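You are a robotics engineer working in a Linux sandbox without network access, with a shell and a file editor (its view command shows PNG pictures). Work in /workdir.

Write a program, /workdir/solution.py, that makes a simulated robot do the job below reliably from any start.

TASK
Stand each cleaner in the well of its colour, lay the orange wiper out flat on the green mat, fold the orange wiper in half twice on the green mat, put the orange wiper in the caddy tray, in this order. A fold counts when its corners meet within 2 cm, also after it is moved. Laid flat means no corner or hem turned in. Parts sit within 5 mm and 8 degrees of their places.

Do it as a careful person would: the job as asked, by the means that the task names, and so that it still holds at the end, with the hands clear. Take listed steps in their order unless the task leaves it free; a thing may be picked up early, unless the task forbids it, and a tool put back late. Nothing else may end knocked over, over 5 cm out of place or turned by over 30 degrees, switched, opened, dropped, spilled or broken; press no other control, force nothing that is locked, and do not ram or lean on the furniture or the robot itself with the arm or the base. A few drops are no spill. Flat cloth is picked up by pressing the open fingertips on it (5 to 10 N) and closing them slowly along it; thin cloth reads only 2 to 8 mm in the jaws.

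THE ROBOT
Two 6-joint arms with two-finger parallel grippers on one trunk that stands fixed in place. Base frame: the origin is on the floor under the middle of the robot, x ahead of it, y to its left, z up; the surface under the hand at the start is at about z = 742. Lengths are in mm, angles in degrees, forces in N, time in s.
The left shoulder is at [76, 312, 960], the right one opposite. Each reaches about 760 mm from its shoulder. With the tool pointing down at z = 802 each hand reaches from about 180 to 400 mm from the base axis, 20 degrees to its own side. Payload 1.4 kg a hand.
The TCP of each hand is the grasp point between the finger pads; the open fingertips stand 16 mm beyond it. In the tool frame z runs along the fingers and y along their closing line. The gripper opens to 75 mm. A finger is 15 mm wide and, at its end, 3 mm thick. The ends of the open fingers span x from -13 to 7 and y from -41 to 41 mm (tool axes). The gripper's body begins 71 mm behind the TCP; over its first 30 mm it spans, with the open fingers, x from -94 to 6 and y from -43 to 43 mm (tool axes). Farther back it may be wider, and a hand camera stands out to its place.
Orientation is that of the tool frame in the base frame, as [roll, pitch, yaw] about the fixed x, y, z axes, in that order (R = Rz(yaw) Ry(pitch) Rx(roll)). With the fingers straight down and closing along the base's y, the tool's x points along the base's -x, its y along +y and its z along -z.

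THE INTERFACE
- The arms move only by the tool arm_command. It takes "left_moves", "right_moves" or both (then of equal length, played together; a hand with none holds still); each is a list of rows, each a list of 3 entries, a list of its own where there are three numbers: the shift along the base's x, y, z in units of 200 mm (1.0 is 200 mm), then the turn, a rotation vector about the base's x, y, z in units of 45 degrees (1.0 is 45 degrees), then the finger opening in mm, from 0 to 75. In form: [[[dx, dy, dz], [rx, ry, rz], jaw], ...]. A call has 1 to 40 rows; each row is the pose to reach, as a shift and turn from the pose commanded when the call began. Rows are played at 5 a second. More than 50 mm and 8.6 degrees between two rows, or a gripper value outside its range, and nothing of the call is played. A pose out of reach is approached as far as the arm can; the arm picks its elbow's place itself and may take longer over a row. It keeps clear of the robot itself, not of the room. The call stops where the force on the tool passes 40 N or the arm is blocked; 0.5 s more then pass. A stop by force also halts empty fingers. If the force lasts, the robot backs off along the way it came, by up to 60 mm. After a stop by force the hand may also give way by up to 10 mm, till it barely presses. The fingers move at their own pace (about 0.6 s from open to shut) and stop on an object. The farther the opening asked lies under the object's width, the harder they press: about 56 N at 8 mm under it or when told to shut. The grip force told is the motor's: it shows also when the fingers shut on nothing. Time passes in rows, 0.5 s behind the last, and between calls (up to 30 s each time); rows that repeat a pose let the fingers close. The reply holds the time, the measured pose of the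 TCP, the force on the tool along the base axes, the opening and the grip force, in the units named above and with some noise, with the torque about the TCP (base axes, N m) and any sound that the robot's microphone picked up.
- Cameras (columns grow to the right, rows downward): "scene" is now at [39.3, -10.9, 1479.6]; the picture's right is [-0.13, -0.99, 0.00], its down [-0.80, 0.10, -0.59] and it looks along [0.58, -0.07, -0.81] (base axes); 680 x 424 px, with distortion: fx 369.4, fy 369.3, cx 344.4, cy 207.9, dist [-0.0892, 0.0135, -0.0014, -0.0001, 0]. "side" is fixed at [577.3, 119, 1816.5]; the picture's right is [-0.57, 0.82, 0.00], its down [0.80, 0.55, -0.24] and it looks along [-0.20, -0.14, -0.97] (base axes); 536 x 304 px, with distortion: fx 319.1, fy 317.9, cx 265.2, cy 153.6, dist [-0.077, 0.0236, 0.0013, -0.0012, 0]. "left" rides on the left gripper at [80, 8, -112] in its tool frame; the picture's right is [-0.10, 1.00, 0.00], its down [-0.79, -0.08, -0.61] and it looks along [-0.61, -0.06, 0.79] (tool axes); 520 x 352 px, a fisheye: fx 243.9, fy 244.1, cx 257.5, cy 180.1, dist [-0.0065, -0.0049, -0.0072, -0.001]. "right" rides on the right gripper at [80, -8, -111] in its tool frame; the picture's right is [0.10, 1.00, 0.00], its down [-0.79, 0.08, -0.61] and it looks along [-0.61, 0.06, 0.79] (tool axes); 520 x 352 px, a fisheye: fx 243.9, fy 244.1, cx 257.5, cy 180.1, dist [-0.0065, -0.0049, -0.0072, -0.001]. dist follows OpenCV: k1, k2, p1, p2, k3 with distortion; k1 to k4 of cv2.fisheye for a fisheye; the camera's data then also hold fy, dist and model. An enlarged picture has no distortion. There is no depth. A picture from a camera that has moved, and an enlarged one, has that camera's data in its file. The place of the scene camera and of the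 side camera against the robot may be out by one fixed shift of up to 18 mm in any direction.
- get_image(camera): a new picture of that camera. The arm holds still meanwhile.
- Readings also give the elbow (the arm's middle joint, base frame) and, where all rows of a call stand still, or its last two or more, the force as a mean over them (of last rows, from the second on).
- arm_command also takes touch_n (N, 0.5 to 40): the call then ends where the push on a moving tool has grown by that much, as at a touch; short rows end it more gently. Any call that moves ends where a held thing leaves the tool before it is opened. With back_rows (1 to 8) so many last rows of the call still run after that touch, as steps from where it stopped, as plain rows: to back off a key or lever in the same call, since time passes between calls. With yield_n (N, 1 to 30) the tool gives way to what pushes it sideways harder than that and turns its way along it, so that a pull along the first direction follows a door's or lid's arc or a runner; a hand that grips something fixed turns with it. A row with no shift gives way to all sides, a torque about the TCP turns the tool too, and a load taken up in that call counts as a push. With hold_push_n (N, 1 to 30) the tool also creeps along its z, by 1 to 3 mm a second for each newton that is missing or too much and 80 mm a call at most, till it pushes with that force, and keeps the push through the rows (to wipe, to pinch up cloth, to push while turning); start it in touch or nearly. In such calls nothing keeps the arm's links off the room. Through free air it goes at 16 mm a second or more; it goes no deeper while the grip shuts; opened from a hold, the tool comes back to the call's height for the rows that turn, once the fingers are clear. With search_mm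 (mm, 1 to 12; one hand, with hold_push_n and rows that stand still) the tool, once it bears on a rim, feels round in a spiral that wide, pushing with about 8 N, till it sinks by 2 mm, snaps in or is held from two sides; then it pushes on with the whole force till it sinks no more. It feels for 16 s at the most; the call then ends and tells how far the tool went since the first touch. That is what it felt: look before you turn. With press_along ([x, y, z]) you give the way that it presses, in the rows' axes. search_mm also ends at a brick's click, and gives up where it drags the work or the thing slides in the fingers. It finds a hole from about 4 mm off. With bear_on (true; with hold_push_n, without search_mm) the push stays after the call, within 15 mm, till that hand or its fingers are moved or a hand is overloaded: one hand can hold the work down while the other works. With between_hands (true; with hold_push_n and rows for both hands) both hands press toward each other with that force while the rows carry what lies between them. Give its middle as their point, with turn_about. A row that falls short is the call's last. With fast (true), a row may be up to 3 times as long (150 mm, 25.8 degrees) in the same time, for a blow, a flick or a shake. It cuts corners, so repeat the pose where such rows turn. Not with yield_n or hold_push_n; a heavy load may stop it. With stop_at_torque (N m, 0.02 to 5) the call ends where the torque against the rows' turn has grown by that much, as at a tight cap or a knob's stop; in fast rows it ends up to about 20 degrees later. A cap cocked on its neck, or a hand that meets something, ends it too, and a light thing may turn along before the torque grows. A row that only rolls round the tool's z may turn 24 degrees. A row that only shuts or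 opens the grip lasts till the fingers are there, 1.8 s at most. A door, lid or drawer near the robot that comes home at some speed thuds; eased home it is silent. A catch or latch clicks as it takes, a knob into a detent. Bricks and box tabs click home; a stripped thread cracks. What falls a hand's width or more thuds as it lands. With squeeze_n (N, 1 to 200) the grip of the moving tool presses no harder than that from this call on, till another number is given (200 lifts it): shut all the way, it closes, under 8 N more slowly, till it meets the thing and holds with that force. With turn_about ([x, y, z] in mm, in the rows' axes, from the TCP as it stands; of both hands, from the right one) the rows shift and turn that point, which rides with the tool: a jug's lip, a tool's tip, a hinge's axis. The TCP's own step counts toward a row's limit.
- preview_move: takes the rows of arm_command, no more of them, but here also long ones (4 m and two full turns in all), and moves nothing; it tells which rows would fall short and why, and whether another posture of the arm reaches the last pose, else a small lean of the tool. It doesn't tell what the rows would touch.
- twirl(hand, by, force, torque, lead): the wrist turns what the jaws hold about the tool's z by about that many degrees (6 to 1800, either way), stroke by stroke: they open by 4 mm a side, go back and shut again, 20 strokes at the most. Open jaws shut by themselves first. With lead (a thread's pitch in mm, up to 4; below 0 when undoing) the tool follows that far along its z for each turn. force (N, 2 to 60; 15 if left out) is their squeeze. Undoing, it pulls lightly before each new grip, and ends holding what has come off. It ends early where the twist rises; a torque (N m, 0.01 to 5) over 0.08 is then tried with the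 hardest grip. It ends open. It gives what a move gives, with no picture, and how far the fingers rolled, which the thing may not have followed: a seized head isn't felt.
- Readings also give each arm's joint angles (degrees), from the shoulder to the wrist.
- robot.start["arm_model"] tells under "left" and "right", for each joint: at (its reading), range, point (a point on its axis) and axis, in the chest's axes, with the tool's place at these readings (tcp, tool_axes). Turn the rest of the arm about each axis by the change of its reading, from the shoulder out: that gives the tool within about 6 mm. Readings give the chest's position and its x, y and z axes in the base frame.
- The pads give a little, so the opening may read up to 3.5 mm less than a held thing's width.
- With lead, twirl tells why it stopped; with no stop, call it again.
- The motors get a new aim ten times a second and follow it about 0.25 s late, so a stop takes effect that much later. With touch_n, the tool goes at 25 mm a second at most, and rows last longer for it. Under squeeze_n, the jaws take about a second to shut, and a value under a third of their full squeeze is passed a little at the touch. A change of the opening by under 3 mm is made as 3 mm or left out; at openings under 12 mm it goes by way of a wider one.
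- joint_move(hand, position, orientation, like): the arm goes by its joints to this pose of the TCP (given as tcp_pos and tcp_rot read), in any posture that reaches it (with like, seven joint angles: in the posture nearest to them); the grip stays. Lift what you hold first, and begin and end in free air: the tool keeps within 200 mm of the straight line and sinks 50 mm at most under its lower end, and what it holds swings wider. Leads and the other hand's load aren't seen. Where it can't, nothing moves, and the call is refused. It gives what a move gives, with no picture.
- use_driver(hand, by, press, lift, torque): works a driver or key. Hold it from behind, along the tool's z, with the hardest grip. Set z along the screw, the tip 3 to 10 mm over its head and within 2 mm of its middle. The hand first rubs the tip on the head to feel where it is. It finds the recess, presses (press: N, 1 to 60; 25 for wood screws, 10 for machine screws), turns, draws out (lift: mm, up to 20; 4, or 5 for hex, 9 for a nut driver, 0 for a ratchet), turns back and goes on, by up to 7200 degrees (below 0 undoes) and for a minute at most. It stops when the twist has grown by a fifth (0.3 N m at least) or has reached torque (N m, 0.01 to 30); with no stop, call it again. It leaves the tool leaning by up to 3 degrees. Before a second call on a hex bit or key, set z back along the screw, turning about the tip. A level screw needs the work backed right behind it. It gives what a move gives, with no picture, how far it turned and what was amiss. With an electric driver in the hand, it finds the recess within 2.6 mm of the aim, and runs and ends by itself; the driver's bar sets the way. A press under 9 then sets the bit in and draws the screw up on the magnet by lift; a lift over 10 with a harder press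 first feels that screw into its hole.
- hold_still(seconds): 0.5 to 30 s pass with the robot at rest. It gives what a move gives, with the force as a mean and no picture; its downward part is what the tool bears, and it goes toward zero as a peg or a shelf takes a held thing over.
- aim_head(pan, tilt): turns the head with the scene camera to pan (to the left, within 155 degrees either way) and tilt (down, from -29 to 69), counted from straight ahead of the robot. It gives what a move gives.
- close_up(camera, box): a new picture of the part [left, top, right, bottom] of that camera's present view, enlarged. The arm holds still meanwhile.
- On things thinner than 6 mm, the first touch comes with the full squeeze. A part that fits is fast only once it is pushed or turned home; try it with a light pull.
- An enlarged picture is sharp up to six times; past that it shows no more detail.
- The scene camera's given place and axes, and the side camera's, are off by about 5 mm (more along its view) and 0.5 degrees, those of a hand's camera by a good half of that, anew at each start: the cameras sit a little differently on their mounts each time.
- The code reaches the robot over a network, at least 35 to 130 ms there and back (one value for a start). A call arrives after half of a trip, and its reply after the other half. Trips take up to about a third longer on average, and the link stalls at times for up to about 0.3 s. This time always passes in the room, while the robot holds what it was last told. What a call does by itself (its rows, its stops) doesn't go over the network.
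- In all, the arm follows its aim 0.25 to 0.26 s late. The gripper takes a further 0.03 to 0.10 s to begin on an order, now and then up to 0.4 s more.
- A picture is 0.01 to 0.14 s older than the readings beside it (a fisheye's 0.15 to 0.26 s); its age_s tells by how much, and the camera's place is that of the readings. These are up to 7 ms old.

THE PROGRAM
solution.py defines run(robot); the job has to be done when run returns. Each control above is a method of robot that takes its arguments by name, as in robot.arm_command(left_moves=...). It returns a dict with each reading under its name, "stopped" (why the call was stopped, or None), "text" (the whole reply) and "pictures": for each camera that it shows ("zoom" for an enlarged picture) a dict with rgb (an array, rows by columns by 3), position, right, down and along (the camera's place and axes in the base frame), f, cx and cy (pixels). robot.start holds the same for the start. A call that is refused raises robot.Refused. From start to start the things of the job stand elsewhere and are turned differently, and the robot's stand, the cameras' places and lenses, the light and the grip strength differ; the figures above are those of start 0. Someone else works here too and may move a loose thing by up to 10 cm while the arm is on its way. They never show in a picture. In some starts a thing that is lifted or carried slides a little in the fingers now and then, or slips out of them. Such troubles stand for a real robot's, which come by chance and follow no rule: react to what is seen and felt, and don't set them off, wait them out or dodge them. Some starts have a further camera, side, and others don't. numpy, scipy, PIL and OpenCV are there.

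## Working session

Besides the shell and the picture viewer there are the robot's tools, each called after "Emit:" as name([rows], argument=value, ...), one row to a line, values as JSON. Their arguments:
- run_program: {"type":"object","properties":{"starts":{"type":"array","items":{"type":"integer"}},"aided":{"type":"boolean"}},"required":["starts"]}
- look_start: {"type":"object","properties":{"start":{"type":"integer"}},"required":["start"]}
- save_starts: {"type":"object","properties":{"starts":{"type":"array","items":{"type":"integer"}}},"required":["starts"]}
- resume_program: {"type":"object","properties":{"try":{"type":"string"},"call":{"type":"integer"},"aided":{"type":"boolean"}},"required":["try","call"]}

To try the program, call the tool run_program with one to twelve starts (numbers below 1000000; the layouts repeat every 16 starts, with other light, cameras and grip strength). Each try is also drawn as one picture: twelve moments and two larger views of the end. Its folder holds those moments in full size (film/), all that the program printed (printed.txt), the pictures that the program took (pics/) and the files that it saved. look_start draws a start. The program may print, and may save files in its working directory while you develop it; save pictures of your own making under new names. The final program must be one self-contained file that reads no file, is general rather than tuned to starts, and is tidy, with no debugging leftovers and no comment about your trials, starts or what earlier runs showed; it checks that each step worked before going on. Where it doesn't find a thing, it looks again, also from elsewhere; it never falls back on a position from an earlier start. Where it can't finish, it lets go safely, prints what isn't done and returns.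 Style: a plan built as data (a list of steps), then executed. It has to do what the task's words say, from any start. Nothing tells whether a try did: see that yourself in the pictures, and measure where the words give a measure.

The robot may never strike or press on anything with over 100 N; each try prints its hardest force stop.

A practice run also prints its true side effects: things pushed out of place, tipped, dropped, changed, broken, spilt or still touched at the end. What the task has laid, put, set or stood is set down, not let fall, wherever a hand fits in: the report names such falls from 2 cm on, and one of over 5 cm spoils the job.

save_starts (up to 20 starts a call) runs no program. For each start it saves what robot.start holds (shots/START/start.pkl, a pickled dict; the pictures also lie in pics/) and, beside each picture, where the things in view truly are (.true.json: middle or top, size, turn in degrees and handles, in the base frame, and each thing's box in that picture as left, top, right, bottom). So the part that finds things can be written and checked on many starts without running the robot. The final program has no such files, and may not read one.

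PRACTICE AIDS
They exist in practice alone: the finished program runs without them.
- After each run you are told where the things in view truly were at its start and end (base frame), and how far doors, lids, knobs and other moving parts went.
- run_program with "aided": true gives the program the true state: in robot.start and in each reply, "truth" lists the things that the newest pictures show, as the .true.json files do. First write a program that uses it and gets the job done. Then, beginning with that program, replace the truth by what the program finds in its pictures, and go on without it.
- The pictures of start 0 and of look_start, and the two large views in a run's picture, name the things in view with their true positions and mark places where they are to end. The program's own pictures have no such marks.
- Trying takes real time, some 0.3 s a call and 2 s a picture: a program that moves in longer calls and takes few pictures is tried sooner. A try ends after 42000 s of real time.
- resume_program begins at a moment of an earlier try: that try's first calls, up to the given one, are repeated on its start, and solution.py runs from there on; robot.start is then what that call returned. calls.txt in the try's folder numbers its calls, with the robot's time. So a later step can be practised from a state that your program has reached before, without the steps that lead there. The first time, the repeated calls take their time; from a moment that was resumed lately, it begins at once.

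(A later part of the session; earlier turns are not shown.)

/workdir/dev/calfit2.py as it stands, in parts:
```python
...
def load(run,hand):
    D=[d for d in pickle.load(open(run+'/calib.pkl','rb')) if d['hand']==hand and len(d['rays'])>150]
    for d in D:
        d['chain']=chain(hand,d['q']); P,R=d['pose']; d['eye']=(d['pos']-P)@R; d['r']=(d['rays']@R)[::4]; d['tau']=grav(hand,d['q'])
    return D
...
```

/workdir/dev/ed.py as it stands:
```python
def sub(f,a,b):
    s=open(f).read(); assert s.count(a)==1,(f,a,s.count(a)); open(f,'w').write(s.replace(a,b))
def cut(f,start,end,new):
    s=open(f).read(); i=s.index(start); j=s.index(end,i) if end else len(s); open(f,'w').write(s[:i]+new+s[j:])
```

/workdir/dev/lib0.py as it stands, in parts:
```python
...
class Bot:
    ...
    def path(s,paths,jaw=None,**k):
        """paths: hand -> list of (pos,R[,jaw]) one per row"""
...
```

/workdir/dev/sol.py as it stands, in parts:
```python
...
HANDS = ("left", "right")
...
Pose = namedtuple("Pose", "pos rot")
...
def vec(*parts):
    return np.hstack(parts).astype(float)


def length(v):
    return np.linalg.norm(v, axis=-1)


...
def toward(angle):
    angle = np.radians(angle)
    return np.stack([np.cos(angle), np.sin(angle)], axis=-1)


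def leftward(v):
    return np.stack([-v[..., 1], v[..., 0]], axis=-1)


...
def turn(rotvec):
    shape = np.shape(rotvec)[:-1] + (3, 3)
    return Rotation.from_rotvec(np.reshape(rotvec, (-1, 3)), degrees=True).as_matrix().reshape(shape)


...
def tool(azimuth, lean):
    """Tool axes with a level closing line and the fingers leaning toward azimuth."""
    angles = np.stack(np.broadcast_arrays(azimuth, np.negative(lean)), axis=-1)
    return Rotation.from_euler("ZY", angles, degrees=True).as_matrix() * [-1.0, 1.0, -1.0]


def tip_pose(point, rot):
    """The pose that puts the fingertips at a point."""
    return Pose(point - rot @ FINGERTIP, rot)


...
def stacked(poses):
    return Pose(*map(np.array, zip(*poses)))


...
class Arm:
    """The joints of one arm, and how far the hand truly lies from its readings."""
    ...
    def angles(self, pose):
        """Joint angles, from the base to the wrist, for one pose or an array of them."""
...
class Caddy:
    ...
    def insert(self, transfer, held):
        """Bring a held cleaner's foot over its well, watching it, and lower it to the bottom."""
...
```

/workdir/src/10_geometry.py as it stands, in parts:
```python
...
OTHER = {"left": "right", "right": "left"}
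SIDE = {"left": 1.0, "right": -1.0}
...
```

```bash
cd /workdir && cat > dev/armfit.py <<'E'
import sys,pickle,glob,re; sys.path.insert(0,'dev')
from sol import *
np.set_printoptions(precision=0,suppress=True,linewidth=160)
arms={h:Arm(h) for h in HANDS}
def frames(h,pose):
    a=arms[h].angles(pose)-[0,0,0,180,0,0]; n=len(a); P=np.tile(arms[h].base,(n,1)); R=np.tile(np.eye(3),(n,1,1)); out=[]
    for k,(ax,l) in enumerate(((2,(20,0,0)),(1,(0,0,264)),(1,(-60,0,245)),(1,(0,0,-74)),(0,(0,0,0)),(2,(-44,0,-166.3)))):
        R=R@turn(a[:,k,None]*np.eye(3)[ax]); out.append((P,R)); P=P+R@vec(l)
    out.append((P,R*[-1,1,-1])); return out
S=[]
for f in glob.glob('runs/027_*/previews.pkl')+glob.glob('runs/011_*/previews.pkl'):
    for x in pickle.load(open(f,'rb')):
        if x['kind']!='pair': continue
        ev=sorted((int(r),w,float(s)) for r,w,s in re.findall(r'\(row (\d+): ([^;]*); short by ([\d.]+)',x['text'])); n=len(x['tr']['left'])
        if 'REFUSED' in x['text']: continue
        last=ev[0][0]-1 if ev else n
        for k in range(max(0,last-(4 if ev else n)),last): S.append((x['tr']['left'][k],x['tr']['right'][k],0,0))
        if ev and 'other arm' in ev[0][1]: S.append((x['tr']['left'][last],x['tr']['right'][last],1,ev[0][2]))
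F={h:frames(h,Pose(np.array([s[i][0] for s in S]),np.array([s[i][1] for s in S]))) for i,h in enumerate(HANDS)}
hit=np.array([s[2] for s in S])==1; short=np.array([s[3] for s in S]); print(len(S),hit.sum())
def seg(p1,q1,p2,q2):
    d1,d2,r=q1-p1,q2-p2,p1-p2; dot=lambda a,b:(a*b).sum(-1)
    a,e,f,c,b=dot(d1,d1)+1e-9,dot(d2,d2)+1e-9,dot(d2,r),dot(d1,r),dot(d1,d2)
    s=np.clip((b*f-c*e)/(a*e-b*b+1e-6),0,1); t=np.clip((b*s+f)/e,0,1); s=np.clip((b*t-c)/a,0,1)
    return length(r+d1*s[...,None]-d2*t[...,None])
C=[('upper',1,(0,0,0),(0,0,264),45),('elbow',2,(0,0,0),(-60,0,70),45),('fore',2,(-60,0,70),(-60,0,245),42),('j4',3,(0,0,0),(60,0,-40),42),('j5',3,(0,0,-74),(70,0,-74),40),
   ('wrist',6,(-44,0,-166),(-44,0,-100),40),('bodyA',6,(-70,-25,-75),(-70,25,-75),30),('bodyB',6,(-20,-25,-75),(-20,25,-75),30),('finger',6,(-25,0,-40),(0,0,0),20),('cam',6,(60,0,-120),(85,0,-120),30)]
x0=np.array([vec(c[2],c[3],c[4]) for c in C])
def dist(x,idx=slice(None)):
    E={h:[np.stack([F[h][c[1]][0][idx]+F[h][c[1]][1][idx]@x[i,o:o+3] for i,c in enumerate(C)],1) for o in (0,3)] for h in HANDS}
    return seg(E['left'][0][:,:,None],E['left'][1][:,:,None],E['right'][0][:,None],E['right'][1][:,None])-x[:,6,None]-x[None,:,6]
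d=dist(x0).min((1,2)); print('init hit',np.percentile(d[hit&(short<12)],[0,5,25,50,75,95,100]),'free',np.percentile(d[~hit],[0,.2,1,5]))
idx=np.flatnonzero(hit|(d<45)); print(len(idx))
def res(v):
    x=v.reshape(x0.shape); d=dist(x,idx).min((1,2)); h=hit[idx]
    r=np.where(h,np.maximum(d+2,0)+np.minimum(d+2*short[idx],0),np.minimum(d+4,0))
    return vec(r,(x-x0).ravel()/8)
x=optimize.least_squares(res,x0.ravel(),loss='soft_l1',f_scale=3,max_nfev=40).x.reshape(x0.shape)
D=dist(x); d=D.min((1,2)); print('fit hit',np.percentile(d[hit&(short<12)],[0,5,25,50,75,95,100]),'free',np.percentile(d[~hit],[0,.2,1,5]))
k=D[hit].reshape(hit.sum(),-1).argmin(1); cnt=np.bincount(np.r_[k//len(C),k%len(C)],minlength=len(C))
for c,r,n in zip(C,x,cnt): print(c[0],r,n)
for L,R in ((tip_pose(vec(250.3,-85.2,753.2),tool(-90,0)),tip_pose(vec(397.8,-97.2,803.5),tool(0,-14))),(tip_pose(vec(277.9,51.6,911),tool(-50,0)),tip_pose(vec(402,-87.5,746.5),turn(vec(0,34,0))@tool(90,0))),
  (tip_pose(vec(221.4,-193.6,909.6),turn(vec(17*leftward(toward(72)),0))@tool(-26,8)),tip_pose(vec(463.8,-304.5,907.9),turn(vec(17*leftward(toward(72)),0))@tool(-27,5))),
  *[(tip_pose(vec(400,-80,744),tool(-108,a)),tip_pose(vec(400,-80,744)-vec(130*toward(72),0),tool(72,b))) for a,b in ((34,34),(25,34),(20,38),(15,38))]):
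    F={h:frames(h,stacked([p])) for h,p in zip(HANDS,(L,R))}; D=dist(x)[0]; i,j=np.unravel_index(D.argmin(),D.shape); print(round(D.min()),C[i][0],C[j][0])
E
python dev/armfit.py
```

```text
Still running in the background as job /tmp/bash_jobs.1000/3c3542cedc1e (pid 2456).
```

```bash
cat /tmp/bash_jobs.1000/3c3542cedc1e/stdout /tmp/bash_jobs.1000/3c3542cedc1e/stderr; top -bn1 | head -12
```

```text
top - 06:18:14 up 14 min,  0 users,  load average: 1.01, 0.95, 0.56
Tasks: 83 total, 2 running, 81 sleep, 0 d-sleep, 0 stopped, 0 zombie
%Cpu(s): 47.6 us,  4.8 sy,  0.0 ni, 47.6 id,  0.0 wa,  0.0 hi,  0.0 si,  0.0 st 
MiB Mem :   3984.7 total,   3341.3 free,    645.3 used,    229.1 buff/cache     
MiB Swap:      0.0 total,      0.0 free,      0.0 used.   3339.4 avail Mem 

  PID USER      PR  NI    VIRT    RES    SHR S  %CPU  %MEM     TIME+ COMMAND
 2459 agent     20   0  779228 348344  52564 R  98.9   8.5  10:09.74 python3.13
    1 root      10 -10   62744  12384   9976 S   0.0   0.3   0:12.12 process_a+
    2 root      20   0       0      0      0 S   0.0   0.0   0:00.00 kthreadd
    3 root      20   0       0      0      0 S   0.0   0.0   0:00.00 pool_work+
    4 root       0 -20       0      0      0 I   0.0   0.0   0:00.00 kworker/R+
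```

```bash
kill -- -$(cat /tmp/bash_jobs.1000/3c3542cedc1e/pid); cd /workdir && python - <<'E'
import sys; sys.path.insert(0,'dev')
from ed import *
cut('dev/armfit.py',"idx=np.flatnonzero(hit|(d<45))","D=dist(x); d=","""fr=np.array([c[1] for c in C]); FP={h:np.stack([f[0] for f in F[h]],1) for h in HANDS}; FR={h:np.stack([f[1] for f in F[h]],1) for h in HANDS}; x=x0
for it in range(4):
    D=dist(x); idx=np.flatnonzero(hit|(D.min((1,2))<12)); k=np.argsort(D[idx].reshape(len(idx),-1),1)[:,:4]; I=dict(left=k//len(C),right=k%len(C))
    PP={h:FP[h][idx[:,None],fr[I[h]]] for h in HANDS}; RR={h:FR[h][idx[:,None],fr[I[h]]] for h in HANDS}
    def res(v):
        x=v.reshape(x0.shape); E=[PP[h]+np.einsum('nkij,nkj->nki',RR[h],x[I[h],o:o+3]) for h in HANDS for o in (0,3)]
        d=(seg(*E)-x[I['left'],6]-x[I['right'],6]).min(1)
        return vec(np.where(hit[idx],np.maximum(d+2,0)+np.minimum(d+2*short[idx],0),np.minimum(d+6,0)),(x-x0).ravel()/8)
    x=optimize.least_squares(res,x.ravel(),loss='soft_l1',f_scale=3,max_nfev=15).x.reshape(x0.shape); print(it,len(idx),flush=True)
""")
E
timeout 400 python dev/armfit.py
```

```text
26017 230
init hit [-67. -48. -27. -20. -14.  -6.  21.] free [-84. -81. -76. -55.]
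0 7260
1 10197
2 11752
3 12895
fit hit [-8. -6. -4. -2.  1. 10. 44.] free [-8. -7. -6. -6.]
upper [ 29.  49.   0. 138. -49. 299.   5.] 22
elbow [  9.  21.   1. -78.  57. 171.   4.] 4
fore [-36.   3.  73. -69.   6. 243.   3.] 5
j4 [-26.  -2.  12. 153.  65.  31.   3.] 45
j5 [ -93.   55. -234.  296.   -3. -152.    3.] 105
wrist [ -46.   -1. -166.  -41.    0. -100.    3.] 18
bodyA [ -94. -158.  -67.  -88.  116.  -62.    3.] 118
bodyB [  22. -109.  -73.  -46.  235. -119.    3.] 99
finger [-51.  13. -39.  28. -34.  11.   4.] 18
cam [ 184.   83. -179.   56.  -21.  -93.    3.] 26
16 bodyB bodyB
1 j5 elbow
-3 bodyA upper
2 j5 j5
3 j5 j5
4 j5 j5
8 j5 j5
```

```bash
cd /workdir && python - <<'E'
s=open('dev/armfit.py').read(); exec(s[:s.index('fr=np.array')])
import collections
D=dist(x0); k=D.reshape(len(D),-1).argmin(1)
for name,m in (('free deep',~hit&(d<-45)),('hit',hit)):
    print(name,collections.Counter((C[i//10][0],C[i%10][0]) for i in k[m]).most_common(8))
d27=pickle.load(open('runs/027_start0/previews.pkl','rb'))
for x in d27[:40]:
    F={h:frames(h,stacked([Pose(*p) for p in x['tr'][h]])) for h in HANDS}; dd=dist(x0).min((1,2))
    print(len(dd),dd.min().round(),dd.argmin()+1,'first<-20',np.argmax(dd<-20)+1,re.sub(r'\(row.*?: (.{22}).*?\)',r'\1',x['text']).replace('\n',' | ').replace(' hand would fall short','')[:130])
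E
```

```text
26017 230
init hit [-67. -48. -27. -20. -14.  -6.  21.] free [-84. -81. -76. -55.]
free deep [(('j5', 'j5'), 618), (('j4', 'j4'), 233), (('j5', 'j4'), 156), (('j4', 'j5'), 95), (('wrist', 'j5'), 95), (('wrist', 'cam'), 89), (('j5', 'wrist'), 86), (('j4', 'fore'), 70)]
hit [(('j5', 'j5'), 59), (('bodyA', 'bodyA'), 24), (('j5', 'upper'), 16), (('j5', 'j4'), 15), (('wrist', 'cam'), 14), (('j4', 'j5'), 11), (('bodyA', 'cam'), 8), (('cam', 'cam'), 8)]
32 -53.0 32 first<-20 25 every row is in reach
29 -69.0 25 first<-20 19 every row is in reach
30 -4.0 30 first<-20 1 every row is in reach
25 -18.0 25 first<-20 1 right: row 4, 5, 6 joint 4 at its end (1 ; short by 16.0 mm and 6.0 degrees; another posture of the arm reaches the last pose)
24 -82.0 24 first<-20 12 every row is in reach
19 -36.0 19 first<-20 17 every row is in reach
32 -63.0 32 first<-20 25 every row is in reach
32 10.0 32 first<-20 1 every row is in reach
32 -56.0 32 first<-20 26 every row is in reach
19 25.0 19 first<-20 1 every row is in reach
32 -49.0 32 first<-20 29 every row is in reach
23 -50.0 22 first<-20 16 every row is in reach
25 -52.0 25 first<-20 22 every row is in reach
32 -35.0 32 first<-20 31 every row is in reach
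32 -55.0 31 first<-20 25 every row is in reach
32 31.0 32 first<-20 1 every row is in reach
24 -24.0 24 first<-20 24 every row is in reach
26 5.0 12 first<-20 1 every row is in reach
32 -27.0 32 first<-20 32 every row is in reach
32 -46.0 32 first<-20 30 every row is in reach
32 -76.0 23 first<-20 12 every row is in reach
26 26.0 26 first<-20 1 every row is in reach
26 -4.0 26 first<-20 1 every row is in reach
32 -60.0 32 first<-20 27 every row is in reach
22 -83.0 20 first<-20 13 every row is in reach
21 48.0 21 first<-20 1 every row is in reach
32 -79.0 30 first<-20 19 every row is in reach
32 7.0 32 first<-20 1 every row is in reach
32 -58.0 32 first<-20 23 every row is in reach
19 -47.0 19 first<-20 17 every row is in reach
32 -48.0 32 first<-20 27 every row is in reach
24 -46.0 24 first<-20 21 every row is in reach
25 -46.0 21 first<-20 16 every row is in reach
19 15.0 19 first<-20 1 every row is in reach
19 -44.0 19 first<-20 15 left: row 16 the arm would meet the
32 26.0 32 first<-20 1 every row is in reach
21 16.0 21 first<-20 1 every row is in reach
26 40.0 24 first<-20 1 every row is in reach
32 -58.0 32 first<-20 27 every row is in reach
21 -6.0 21 first<-20 1 every row is in reach
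```

```bash
cd /workdir && python - <<'E'
s=open('dev/armfit.py').read(); exec(s[:s.index('fr=np.array')])
park={h:Pose(vec(300,490*SIDE[h],960),tool(0,0)) for h in HANDS}
R=[]
for f in glob.glob('runs/027_*/previews.pkl'):
  for x in pickle.load(open(f,'rb')):
    for h,r,sh in re.findall(r'(left|right) hand would[^(]*\(row (\d+): the arm would meet the other arm; short by ([\d.]+)',x['text']):
        r=int(r)-1; o=OTHER[h]; me=Pose(*x['tr'][h][r])
        F={h:frames(h,stacked([me]*3)),o:frames(o,stacked([Pose(*x['tr'][o][r]),Pose(*x['tr'][o][-1]),park[o]]))}
        R.append((h=='left',float(sh),*dist(x0).min((1,2)),*me.pos))
R=np.array(R)
for l in (1,0):
    m=(R[:,0]==l)&(R[:,1]<12); print(l,m.sum()); print(np.percentile(R[m,2:],[5,25,50,75,95],axis=0))
E
```

```text
26017 230
init hit [-67. -48. -27. -20. -14.  -6.  21.] free [-84. -81. -76. -55.]
1 136
[[ -48.  -73.   70.  213. -202.  762.]
 [ -25.  -53.  201.  287.  -83.  764.]
 [ -18.  -38.  251.  339.  -30.  814.]
 [ -12.  -25.  319.  389.   33.  913.]
 [  -4.   17.  375.  430.   70.  914.]]
0 39
[[ -50.  -76.  310.  280. -282.  761.]
 [ -34.  -59.  344.  333. -196.  764.]
 [ -20.  -48.  375.  371. -120.  811.]
 [ -16.  -34.  445.  421.  -80.  913.]
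 [ -12.  -20.  504.  513.  -47.  926.]]
```

```bash
cd /workdir && python - <<'E'
s=open('dev/armfit.py').read(); exec(s[:s.index('fr=np.array')]); x=x0
D=dist(x0); k=D.reshape(len(D),-1).argmin(1)
for kk in np.unique(k[hit]):
    m=hit&(k==kk)
    if m.sum()>=4: print(C[kk//10][0],C[kk%10][0],m.sum(),np.percentile(d[m],[0,25,50,75,100]))
exec(s[s.index('for L,R in'):])
E
```

```text
26017 230
init hit [-67. -48. -27. -20. -14.  -6.  21.] free [-84. -81. -76. -55.]
j4 elbow 6 [-45. -22. -17. -11.  -4.]
j4 j5 11 [-28. -21. -16. -12.  -8.]
j5 upper 16 [-21. -16. -11.  -6.   5.]
j5 j4 15 [-27. -20. -19. -16. -10.]
j5 j5 59 [-29. -21. -17. -11.  -4.]
j5 wrist 4 [-20. -20. -19. -19. -18.]
j5 cam 6 [-37. -32. -31. -25. -23.]
wrist cam 14 [-67. -45. -38. -30. -23.]
bodyA j5 4 [-23. -20. -16. -12.  -6.]
bodyA bodyA 24 [-52. -37. -32. -22.  -9.]
bodyA bodyB 7 [-27. -21. -18. -15. -12.]
bodyA cam 8 [-57. -51. -46. -21. -15.]
bodyB bodyA 5 [-37. -23. -22. -15. -13.]
cam wrist 6 [-54. -44. -33. -28. -26.]
cam bodyA 7 [-44. -36. -31. -24. -12.]
cam cam 8 [-40. -36. -33. -26. -23.]
19 j4 upper
39 j5 elbow
4 j5 upper
53 bodyA bodyA
36 bodyA bodyA
34 bodyA bodyA
26 bodyA bodyA
```

```bash
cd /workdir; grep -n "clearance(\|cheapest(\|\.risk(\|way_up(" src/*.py
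```

```text
src/10_geometry.py:273:def clearance(pose, points, obstacles):
src/40_bench.py:30:    def cheapest(self, poses, cost, opening, walls=(), gap=12.0):
src/40_bench.py:36:            clear = np.minimum(clearance(some, body, [*self.obstacles(), *walls]),
src/40_bench.py:37:                               clearance(some, body[body[:, 2] < -35], [TABLE]))
src/40_bench.py:49:        pose = (self.cheapest(poses, cost, opening, walls) or self.cheapest(poses, cost, opening, walls, gap=4)
src/40_bench.py:50:                or self.cheapest(poses, cost, opening, gap=4))
src/40_bench.py:57:        return np.maximum(28 - clearance(poses, body, self.obstacles(but)), 0) ** 2
src/40_bench.py:59:    def way_up(self, hand, pose, height, body, but):
src/40_bench.py:70:        risk = (self.risk(Pose(ways.pos[reached], pose.rot), body, but).sum(axis=1)
src/40_bench.py:80:            (first, up), (last, down) = (self.way_up(hand, pose, height, body, but) for pose in (now, goal))
src/40_bench.py:84:                lacks = np.maximum([30 - clearance(way, body, [TABLE]), 5 * (3 - arm.room(way))], 0) ** 2
src/40_bench.py:85:                risk = 2 * (self.risk(way, body, but).sum() + lacks.sum()) + up + down + height - 820 + draw / 2
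src/50_cleaners.py:242:                gaps[name][reached] = clearance(ways, gripper_points(opening), group).min(axis=0)
src/60_cloth.py:94:        pose = self.bench.cheapest(poses, np.where(room > 4, cost, np.inf), hold.opening, walls)
```

```bash
cd /workdir && cat src/50_cleaners.py; cat dev/expI.py
```

```text
# ------------------------------------------------------------- the cleaners

# hole is the radius of the cleaner's well, and seat its place along the row of wells.
Cleaner = namedtuple("Cleaner", "name colour radius height cap_radius cap_height hole seat")
CLEANERS = (Cleaner("contact cleaner can", "red", 22.0, 125.0, 20.9, 30.0, 23.0, 66.5),
            Cleaner("alcohol bottle", "blue", 18.2, 100.0, 11.4, 21.0, 20.0, 12.5),
            Cleaner("swab tube", "green", 15.0, 90.0, 13.5, 21.5, 16.0, -34.5),
            Cleaner("grease pen", "yellow", 10.0, 110.0, 9.0, 21.0, 11.0, -74.5))
RIM_Z, FLOOR_Z = 778.0, 744.0
RING = 3.5  # the width of the coloured ring round each well

# How to move a cleaner: the poses that grip it where it is and in its well, each with the way that leads out.
Transfer = namedtuple("Transfer", "cleaner hand pick pick_exit place place_exit")
Ways = namedtuple("Ways", "poses exits cost gaps")


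class Rod(namedtuple("Rod", "top axis")):
    """A cleaner's pose: the middle of its top, and the way from there to its foot."""

    def at(self, depth):
        return self.top + np.multiply.outer(depth, self.axis)

    def placed(self, pose):
        return Rod(pose.pos + pose.rot @ self.top, pose.rot @ self.axis)


def barrel(rod, radius, depths, count=48):
    """Circles round a rod at these depths below its top."""
    first, second = np.linalg.svd(rod.axis[None])[2][1:]
    circle = radius * toward(np.arange(count) * 360 / count) @ [first, second]
    return (rod.at(depths)[:, None] + circle).reshape(-1, 3)


def hull(pixels):
    return pixels[cv2.convexHull(np.float32(pixels), returnPoints=False)[:, 0]]


def beyond(polygon, pixels):
    """How far each pixel lies outside a convex polygon."""
    normals = -leftward(unit(np.roll(polygon, -1, axis=0) - polygon))
    return (pixels @ normals.T - (polygon * normals).sum(axis=1)).max(axis=1)


def sight_caps(picture, cleaner, guess, spread, hinges=()):
    """The poses that explain a patch of a cleaner's colour as its cap, each after how well it does, best first.

    The top may lie off the guess by spread along the three axes, and the rod may have turned about the hinges."""
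    def moved(x):
        return Rod(guess.top + x[:3] * spread, turn(x[3:] @ np.reshape(hinges, (-1, 3))) @ guess.axis)

    def shape(x):
        return hull(picture.pixels(barrel(moved(x), cleaner.cap_radius, (0, cleaner.cap_height))))

    brush = cv2.getStructuringElement(cv2.MORPH_ELLIPSE, (1 + 2 * int(np.ptp(shape(np.zeros(3 + len(hinges))), axis=0).min() / 9),) * 2)
    labels, _ = ndimage.label(cv2.morphologyEx(np.uint8(mask_of(picture, cleaner.colour)), cv2.MORPH_OPEN, brush))
    found = [(0.0, guess)]
    for label in 1 + np.flatnonzero(np.bincount(labels.ravel())[1:] > 20):
        patch = np.argwhere(labels == label)[:, ::-1]
        across = np.linalg.svd(picture.rays(patch.mean(axis=0))[None])[2][1:]
        middle = guess.at(cleaner.cap_height / 2)
        x = vec(np.linalg.pinv(across * spread) @ across @ (picture.pos - middle), np.zeros(len(hinges)))
        if length(x) > 3 or not 0.35 < len(patch) / max(cv2.contourArea(np.float32(shape(x))), 1) < 2.2:
            continue
        border = outline(labels == label)
        x = robust_fit(lambda x: beyond(shape(x), border) + 0.9, x, (6, 1), lambda x: x, 5 / len(border) ** 0.5)
        shared = np.sum(beyond(shape(x), patch) < 0)
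        found.append((shared / (cv2.contourArea(np.float32(shape(x))) + len(patch) - shared), moved(x)))
    return sorted(found, key=lambda item: -item[0])


class Row(namedtuple("Row", "middle yaw")):
    """The caddy's row of wells; yaw is the heading from the tray to the wells."""

    def at(self, ahead, left):
        axis = toward(self.yaw)
        return self.middle + at_height(np.multiply.outer(ahead, axis) + np.multiply.outer(left, leftward(axis)), 0)

    def well(self, cleaner):
        return self.at(0, cleaner.seat)


def sight_wells(picture, guess, reach, cleaners, hidden):
    """The row of wells within reach of the guess, by the rings for these cleaners, or None.

    hidden are cleaners with their poses, in front of the rings."""
    masks = {cleaner: np.uint8(mask_of(picture, cleaner.colour)) for cleaner in cleaners}
    for cleaner, rod in hidden:
        cover = hull(picture.pixels(barrel(rod, cleaner.radius + 1, (0, cleaner.height))))
        cv2.fillConvexPoly(masks[cleaner], np.int32(cover), 0)
    steps = np.arange(-reach - 100, reach + 100.1, 1.5)
    ground = guess.middle + at_height(np.stack(np.meshgrid(steps, steps), axis=-1), 0)
    pixels = picture.pixels(ground)
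    around = np.hypot(*np.meshgrid(*[np.arange(-33, 33.1, 1.5)] * 2))
    scores = {}
    for cleaner, mask in masks.items():
        ring, beside = (abs(around - cleaner.hole - RING / 2 - off) < 1.6 for off in (0, 5))
        scores[cleaner] = cv2.filter2D(sample(mask, pixels) * picture.inside(pixels), -1,
                                       ring / ring.sum() - beside / beside.sum())
    yaws = guess.yaw + (np.arange(-30, 30.1, 1.5) if len(cleaners) > 1 else vec(0))
    votes = np.array([sum(np.roll(score, -np.int32(np.round(cleaner.seat * leftward(toward(yaw)) / 1.5))[::-1], (0, 1))
                          for cleaner, score in scores.items()) for yaw in yaws])
    k, *cell = np.unravel_index(np.argmax(votes), votes.shape)
    if votes.max() < 0.15 + 0.1 * len(cleaners):
        return None
    row = Row(ground[tuple(cell)], yaws[k])
    rays = {cleaner: picture.rays(np.argwhere(mask)[:, ::-1]) for cleaner, mask in masks.items() if mask.any()}

    def misses(x):
        moved = Row(row.middle + x[:3], row.yaw + x[3])
        return [length(strike(picture.pos, part, moved.middle[2]) - moved.well(cleaner)[:2]) - cleaner.hole - RING / 2
                for cleaner, part in rays.items()]

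    x, whole = np.zeros(4), rays
    for band in (4.5, 3.2):
        rays = whole
        rays = {cleaner: part[abs(miss) < band] for (cleaner, part), miss in zip(whole.items(), misses(x))}
        x = robust_fit(lambda x: vec(*misses(x)), x, (6,), lambda x: x / 8, 8 / sum(map(len, rays.values())) ** 0.5)
    return Row(row.middle + x[:3], row.yaw + x[3])


def sight_foot(picture, cleaner, well, rod, spread, resting):
    """The middle of a well and the shift of a held cleaner, from how its foot covers the dark hole; or None.

    The cleaner may lie off its guess by the rows of spread; a resting one stands on the rim."""
    def cover(shift, growth):
        sole = barrel(rod, cleaner.radius + growth - 1, (cleaner.height,))
        side = barrel(rod, cleaner.radius + growth, cleaner.height - vec(2, 45))
        return hull(picture.pixels(np.vstack([sole, side]) + shift))

    def border(mask):
        pixels = np.argwhere(mask & ~ndimage.binary_erosion(mask, border_value=1))[::2, ::-1]
        return pixels[length(strike(picture.pos, picture.rays(pixels), well[2]) - well[:2]) < cleaner.hole + 7]

    dark = cv2.GaussianBlur(np.float32(picture.rgb), (0, 0), 0.8).max(axis=-1) < 18
    inner = border(ndimage.binary_opening(dark, iterations=2))
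    outer = border(ndimage.binary_closing(dark | mask_of(picture, cleaner.colour), iterations=2))
    outer = outer[beyond(cover(3 * rod.axis, 2), outer) > 0]
    if min(len(inner), len(outer)) < 50:
        return None
    rays, grain = (picture.rays(inner), picture.rays(outer)), length(well - picture.pos) / picture.lens[0, 0]

    def misses(x):
        hole, ring = (length(strike(picture.pos, part, well[2] + x[2]) - well[:2] - x[:2]) - cleaner.hole for part in rays)
        return vec(np.maximum(hole, -grain * beyond(cover(x[3:6] @ spread, x[6]), inner)), ring - RING) + grain / 2

    def prior(x):
        height = (rod.at(cleaner.height) + x[3:6] @ spread - well - x[:3])[2]
        return vec(x[:3] / 3, x[3:6], x[6] / 0.35, resting * height / 0.2)

    fits = [robust_fit(misses, vec(np.zeros(5), slide, 0), (1.2, 0.4, 0.15), prior, 40 / len(inner) ** 0.5)
            for slide in (0, -1.2, 1.2)]
    x = min(fits, key=lambda x: np.minimum(abs(misses(x)), 0.5).sum())
    LOG('     fit', x[:3], x[3:6] * length(spread), x[6], 100 * np.mean(abs(misses(x)) < 0.35))
    SHOT(picture, 'foot', lines=[barrel(Rod(well + x[:3], UP), cleaner.hole, (0,)), barrel(rod, cleaner.radius + x[6], (cleaner.height - 2,)) + x[3:6] @ spread], extra=dict(colour=cleaner.colour, well=well, rod=rod, spread=spread, resting=resting))
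    return (well + x[:3], x[3:6] @ spread) if np.mean(abs(misses(x)) < 0.35) > 0.45 else None


class Caddy:
    """Finding the cleaners and standing them in their wells."""

    LEANS = np.arange(-20, 70, 6.0)
    DEPTHS = vec(12, 5)  # of the grip, below the cap
    AZIMUTHS = np.arange(-130, 131, 10.0)
    SLANTS = vec(0.8, 0.2)  # of the way in and out: 1 is along the fingers, 0 straight up

    # From the middle of the row of wells: how far ahead and to the left, half the size, and the top.
    PARTS = {"wells": (0, -2, (32, 100), RIM_Z), "front rim": (-229, -2, (3, 100), 768),
             "left rim": (-131, 96, (100, 3), 768), "right rim": (-131, -100, (100, 3), 768)}

    def __init__(self, bench):
        self.bench, self.rig = bench, bench.rig
        self.row, self.rods, self.seated = None, {}, set()

    def seat(self, cleaner):
        return Rod(at_height(self.row.well(cleaner), FLOOR_Z + cleaner.height), -UP)

    @staticmethod
    def post(cleaner, rod):
        return Post(rod.top[:2], cleaner.radius, rod.top[2])

    def locate(self, cleaner, picture):
        """Where a cleaner stands by a picture of the scene, with a closer look if that is news; or None."""
        def lies_at(rod, other):
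            return length(strike(picture.pos, rod.top - picture.pos, other.top[2]) - other.top[:2]) < 5

        anywhere = Rod(vec(self.bench.on_mat(200, 250), TABLE_Z + cleaner.height), -UP)
        rods = [rod for match, rod in sight_caps(picture, cleaner, anywhere, vec(130, 170, 0.2)) if match > 0.5]
        if cleaner in self.rods and any(lies_at(rod, self.rods[cleaner]) for rod in rods):
            return self.rods[cleaner]
        for rod in rods[:4]:
            closer = self.rig.look_at("scene", barrel(rod, 45, (-70, 40)))
            match, rod = sight_caps(closer, cleaner, rod, vec(35, 35, 0.2))[0]
            LOG('  closer', cleaner.colour, 100 * match)
            if match > 0.79:
                return self.seat(cleaner) if lies_at(rod, self.seat(cleaner)) else rod
        return None

    def survey(self, held=None):
        """Look for the caddy and the cleaners with the scene camera; tell which cleaners are not to be seen."""
        bench = self.bench
        area = at_height(bench.on_mat(vec(-60, -60, 450, 450), vec(-120, 560, -120, 560)), 800.0)
        picture = self.rig.look_at("scene", area)
        row = sight_wells(picture, self.row or Row(vec(bench.on_mat(60, 320), RIM_Z), bench.mat_yaw), 120,
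                          CLEANERS, [(cleaner, self.seat(cleaner)) for cleaner in self.seated])
        if row is None:
            raise Trouble("the caddy is not to be seen")
        self.row = Row(vec(strike(picture.pos, row.middle - picture.pos, RIM_Z), RIM_Z), row.yaw)
        for name, (ahead, left, half, top) in self.PARTS.items():
            bench.things[name] = Block(self.row.at(ahead, left)[:2], row.yaw, half, TABLE_Z, top)
        unseen = []
        for cleaner in (cleaner for cleaner in CLEANERS if cleaner != held):
            rod = self.locate(cleaner, picture)
            LOG('survey', cleaner.colour, rod and rod.top, ERR(bench, cleaner, rod))
            if rod is None:
                unseen.append(cleaner)
                continue
            (self.seated.add if rod.top[2] > TABLE_Z + cleaner.height + 2 else self.seated.discard)(cleaner)
            self.rods[cleaner] = rod
            bench.things[cleaner.name] = self.post(cleaner, rod)
        SHOT(picture, 'survey', marks=[self.row.well(c) for c in CLEANERS] + [r.top for r in self.rods.values()])
        return unseen

    def ways_in(self, hand, cleaner, rod, opening, rise, others):
        """All ways to grip an upright cleaner: poses, exits, a cost, and the gaps to the fixed and the other things."""
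        lean, depth, azimuth, slant = np.meshgrid(self.LEANS, self.DEPTHS + cleaner.cap_height, self.AZIMUTHS,
                                                  self.SLANTS, indexing="ij")
        poses = Pose(rod.top - depth[..., None] * UP, tool(azimuth.ravel(), lean.ravel()).reshape(*lean.shape, 3, 3))
        back = slant * np.tan(np.radians(np.clip(lean, 0, 48)))
        exits = (depth + 40)[..., None] * at_height(-back[..., None] * toward(azimuth), 1.0)
        arm = self.rig.arms[hand]
        room = np.min([arm.room(shifted(poses, shift)) for shift in (0, exits, rise * UP)], axis=0)
        reached = room > 3
        cost = np.where(reached, 2 * np.maximum(12 - room, 0) + 0.2 * abs(lean) + 2 * np.maximum(-lean, 0)
                        + 3 * (depth.max() > depth) + 0.04 * abs(wrap(azimuth - arm.bearing(rod.top))) + 1 - slant, np.inf)
        ways = Pose(poses.pos[reached] + np.multiply.outer((0, 0.45, 1), exits[reached]), poses.rot[reached])
        groups = {"fixed": [TABLE, *self.bench.obstacles([other.name for other in CLEANERS])], **others}
        gaps = {name: np.full(cost.shape, np.inf) for name in groups}
        for name, group in groups.items():
            if reached.any():
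                gaps[name][reached] = clearance(ways, gripper_points(opening), group).min(axis=0)
        return Ways(poses, exits, cost, gaps)

    def blindness(self, hand, cleaner, poses, post):
        """A cost for how far a post hides a cleaner's well from the camera of the hand that brings the cleaner."""
        well = self.row.well(cleaner)
        eyes = placed(poses, self.rig.mounts[hand].pos[None]) + (RIM_Z - FLOOR_Z) * UP
        gap = post.distance(well + (eyes - well) * np.linspace(0.05, 0.8, 16)[:, None]).min(axis=-1)
        return 300 * np.clip(0.9 - gap / cleaner.radius, 0, 1) ** 2

    def choose(self):
        """The transfer with which the safest order of all that are still to be made begins."""
        waiting = [cleaner for cleaner in self.rods if cleaner not in self.seated]
        options, blind = {}, {}
        for cleaner, hand in itertools.product(waiting, HANDS):
            others = {(other, seated): [self.post(other, self.seat(other) if seated else self.rods[other])]
                      for other in self.rods for seated in (False, True) if other != cleaner}
            options[cleaner, hand] = (
                self.ways_in(hand, cleaner, self.rods[cleaner], 2 * cleaner.radius + 18, 20, others),
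                self.ways_in(hand, cleaner, self.seat(cleaner), 2 * cleaner.radius + 8, 50, others))
            blind[cleaner, hand] = {key: self.blindness(hand, cleaner, options[cleaner, hand][1].poses, post)
                                    for key, (post,) in others.items()}

        @functools.cache
        def best(cleaner, seated):
            found = []
            for hand in HANDS:
                costs, around = [], [(other, other in seated) for other in self.rods if other != cleaner]
                for _, _, cost, gaps in options[cleaner, hand]:
                    gap = np.min([gaps[key] for key in ["fixed", *around]], axis=0)
                    costs.append(cost + 0.25 * np.maximum(18 - gap, 0) ** 2 + 1000 * (gap < 2))
                costs[1] += sum(blind[cleaner, hand][key] for key in around)
                total = sum(cost.min(axis=(2, 3)) for cost in costs)
                grip = np.unravel_index(np.argmin(total), total.shape)
                ends = []
                for (poses, exits, _, gaps), cost in zip(options[cleaner, hand], costs):
                    k = grip + np.unravel_index(np.argmin(cost[grip]), cost.shape[2:])
                    ends += [Pose(poses.pos[k], poses.rot[k]), exits[k]]
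                found.append((total[grip], Transfer(cleaner, hand, *ends)))
            return min(found, key=lambda item: item[0])

        orders = [[best(cleaner, frozenset(self.seated.union(order[:k]))) for k, cleaner in enumerate(order)]
                  for order in itertools.permutations(waiting)]
        order = min(orders, key=lambda order: sum(min(cost, 3000 - 100 * k) for k, (cost, _) in enumerate(order)))
        LOG('order', *[f"{t.cleaner.colour} {t.hand[0]} c{c:.0f} lean{np.degrees(np.arcsin(-t.pick.rot[2, 0])):.0f} az{heading(-leftward(t.pick.rot[:2, 1])):.0f}/{heading(-leftward(t.place.rot[:2, 1])):.0f} |" for c, t in order])
        if order[0][0] >= 1000:
            raise Trouble(f"no hand has room to move the {order[0][1].cleaner.name}")
        return order[0][1]

    def pick(self, transfer):
        """Take a cleaner off the table; tell its pose in the tool frame."""
        rig, cleaner, hand = self.rig, transfer.cleaner, transfer.hand
        self.bench.travel({hand: shifted(transfer.pick, transfer.pick_exit)}, {hand: 2 * cleaner.radius + 18})
        rig.wait(0.5)
        picture = rig.look(hand)
        SHOT(picture, 'before', marks=[r.top for r in self.rods.values()])
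        for other, known in self.rods.items():
            sightings = [(match, length(unit(rod.top - picture.pos) - unit(known.top - picture.pos)) > 0.07)
                         for match, rod in sight_caps(picture, other, known, vec(40, 40, 3)) if match]
            if sightings and sightings[0][0] > 0.87 and all(elsewhere for _, elsewhere in sightings):
                raise Trouble(f"the {other.name} has been moved")
        known = self.rods[cleaner]
        picture = rig.look_at(hand, barrel(known, cleaner.cap_radius + 15, (-12, cleaner.cap_height + 12)))
        match, rod = sight_caps(picture, cleaner, known, vec(5, 5, 4))[0]
        shift = rod.top - known.top
        LOG('  before', shift, 100 * match)
        if match < 0.6:
            raise Trouble(f"the {cleaner.name} is not where it was")
        grip = shifted(transfer.pick, shift)
        rig.move({hand: shifted(grip, 0.5 * transfer.pick_exit)}, step=20)
        rig.move({hand: grip}, step=14)
        rig.settle({hand: grip})
        HAND(hand, f'  at grip {tip_of(grip)}')
        rig.stand({hand: np.linspace(rig.width(hand), 2 * cleaner.radius - 10, 6).tolist() + [0, 0]})
        HAND(hand, '  gripped')
        if abs(rig.width(hand) - 2 * cleaner.radius + 1.2) > 3:
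            raise Trouble(f"the fingers did not shut on the {cleaner.name}")
        pose = rig.pose(hand)
        return Rod((rod.top - pose.pos) @ pose.rot * [1, 0, 1], unit(rod.axis @ pose.rot * [1, 0, 1]))

    def carry(self, transfer, held, goal):
        cleaner, hand = transfer.cleaner, transfer.hand
        load = barrel(held, cleaner.radius, np.linspace(0, cleaner.height, 8), 8)
        self.rig.move({hand: shifted(self.rig.pose(hand), 12 * UP)}, step=10)
        self.rig.move({hand: self.bench.route(hand, goal, [load], [cleaner.name])}, step=30)

    def lower(self, hand, forces):
        """Let the hand sink, with these forces in turn, till it bears on something."""
        for force in forces:
            height = self.rig.tip(hand)[2]
            self.rig.stand({hand: [0] * (3 + force)}, hold_push_n=force, press_along=[0, 0, -1])
            LOG('   lower', height - self.rig.tip(hand)[2], self.rig.state[hand + '_ft_force'])
            if height - self.rig.tip(hand)[2] < 0.8 * force + 1:
                return

    def release(self, transfer, way_out):
        self.rig.stand({transfer.hand: [2 * transfer.cleaner.radius + 8] * 2})
        self.rig.move({transfer.hand: shifted(self.rig.pose(transfer.hand), way_out)}, step=20)

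    def insert(self, transfer, held):
        """Bring a held cleaner's foot over its well, watching it, and lower it to the bottom."""
        rig, cleaner, hand = self.rig, transfer.cleaner, transfer.hand
        self.carry(transfer, held, shifted(transfer.place, (RIM_Z - FLOOR_Z + 18) * UP))
        rig.wait(0.5)
        picture = rig.look_at(hand, barrel(Rod(self.row.well(cleaner), UP), cleaner.hole + 22, (0,)))
        row = sight_wells(picture, self.row, 18, [cleaner], [(cleaner, held.placed(rig.pose(hand)))])
        SHOT(picture, 'rings', lines=[barrel(Rod(row.well(cleaner), UP), cleaner.hole, (0,))] if row else [])
        if row is None:
            raise Trouble(f"the well of the {cleaner.name} is not where it was")
        LOG('  rings', row.middle - self.row.middle, ERR(self.bench, cleaner, held.placed(rig.pose(hand))))
        rot = turn(np.degrees(np.cross(transfer.place.rot @ held.axis, -UP))) @ transfer.place.rot
        spread = np.array([2 * np.cross([0, 1, 0], held.axis), [0, 1, 0], 4 * held.axis])
        well, foot = row.well(cleaner), held.at(cleaner.height)

        def watch(resting):
            pose = rig.pose(hand)
            picture = rig.look_at(hand, barrel(Rod(well, UP), cleaner.hole + 8, (0, 10)))
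            seen = sight_foot(picture, cleaner, well, held.placed(pose), spread @ pose.rot.T, resting)
            if seen: LOG('   foot', placed(pose, (held.at(cleaner.height) + seen[1] @ pose.rot)[None])[0] - seen[0], 'resting' if resting else '')
            else: LOG('   foot unseen')
            return (seen[0], held.at(cleaner.height) + seen[1] @ pose.rot) if seen else (well, foot)

        def depth():
            return well[2] - placed(rig.pose(hand), foot[None])[0, 2]

        for attempt in range(6):
            for height in (11, 7.5, 4.5, 2.5):
                rig.nudge(hand, Pose(well + height * UP - rot @ foot, rot))
                if height > 3:
                    well, foot = watch(resting=False)
            LOG('   FOOT', placed(rig.pose(hand), foot[None])[0] - well)
            self.lower(hand, (3, 4, 5, 5))
            if depth() > 7:
                break
            well, foot = watch(resting=True)
            held, spread = Rod(foot - cleaner.height * held.axis, held.axis), 0.8 * unit(spread)
            if abs(rig.width(hand) - 2 * cleaner.radius) > 5:
                raise Trouble(f"the {cleaner.name} has slipped in the fingers")
        else:
            raise Trouble(f"the {cleaner.name} does not go into its well")
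        if depth() < RIM_Z - FLOOR_Z - 6:
            self.lower(hand, (8, 8))
        LOG('   END', placed(rig.pose(hand), foot[None])[0] - well, 'attempts', attempt + 1)
        self.release(transfer, transfer.place_exit)
        self.bench.things[cleaner.name] = self.post(cleaner, self.seat(cleaner))
        self.seated.add(cleaner)

    def put_back(self, transfer, held):
        self.carry(transfer, held, shifted(transfer.pick, 12 * UP))
        self.lower(transfer.hand, (3, 3, 3, 3))
        self.release(transfer, transfer.pick_exit)

    def move(self, transfer):
        """Make one transfer; a cleaner that cannot be brought into its well is stood where it was."""
        held = self.pick(transfer)
        try:
            self.insert(transfer, held)
        except Trouble:
            if self.rig.jaw[transfer.hand] == 0 and self.rig.width(transfer.hand) > 10:
                self.put_back(transfer, held)
            raise

def run2(robot):
    rig = Rig(robot); bench = Bench(rig); caddy = Caddy(bench)
    bench.park(*HANDS); bench.find_mat(); LOG('mat', bench.mat, bench.mat_yaw, rig.scene_error.pos, TRUTH('green mat')['top'])
    LOG('unseen', caddy.survey(), 'row', caddy.row.middle - vec(bench.mat, 0), caddy.row.yaw)
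    for h in HANDS: bench.true_arm(h)
    for attempt in range(7):
        unseen = caddy.survey()
        LOG('unseen', [c.colour for c in unseen], 'seated', [c.colour for c in caddy.seated])
        for c in unseen: caddy.rods.pop(c, None); caddy.seated.discard(c)
        if len(caddy.seated) + len(unseen) == 4: break
        t = caddy.choose()
        try:
            caddy.move(t)
        except Trouble as e:
            LOG('TROUBLE', e); HAND(t.hand); SHOT(rig.look('scene'), 'trouble'); SHOT(rig.look(t.hand), 'trouble')
        bench.park(t.hand)
    save(rig, bench)
```

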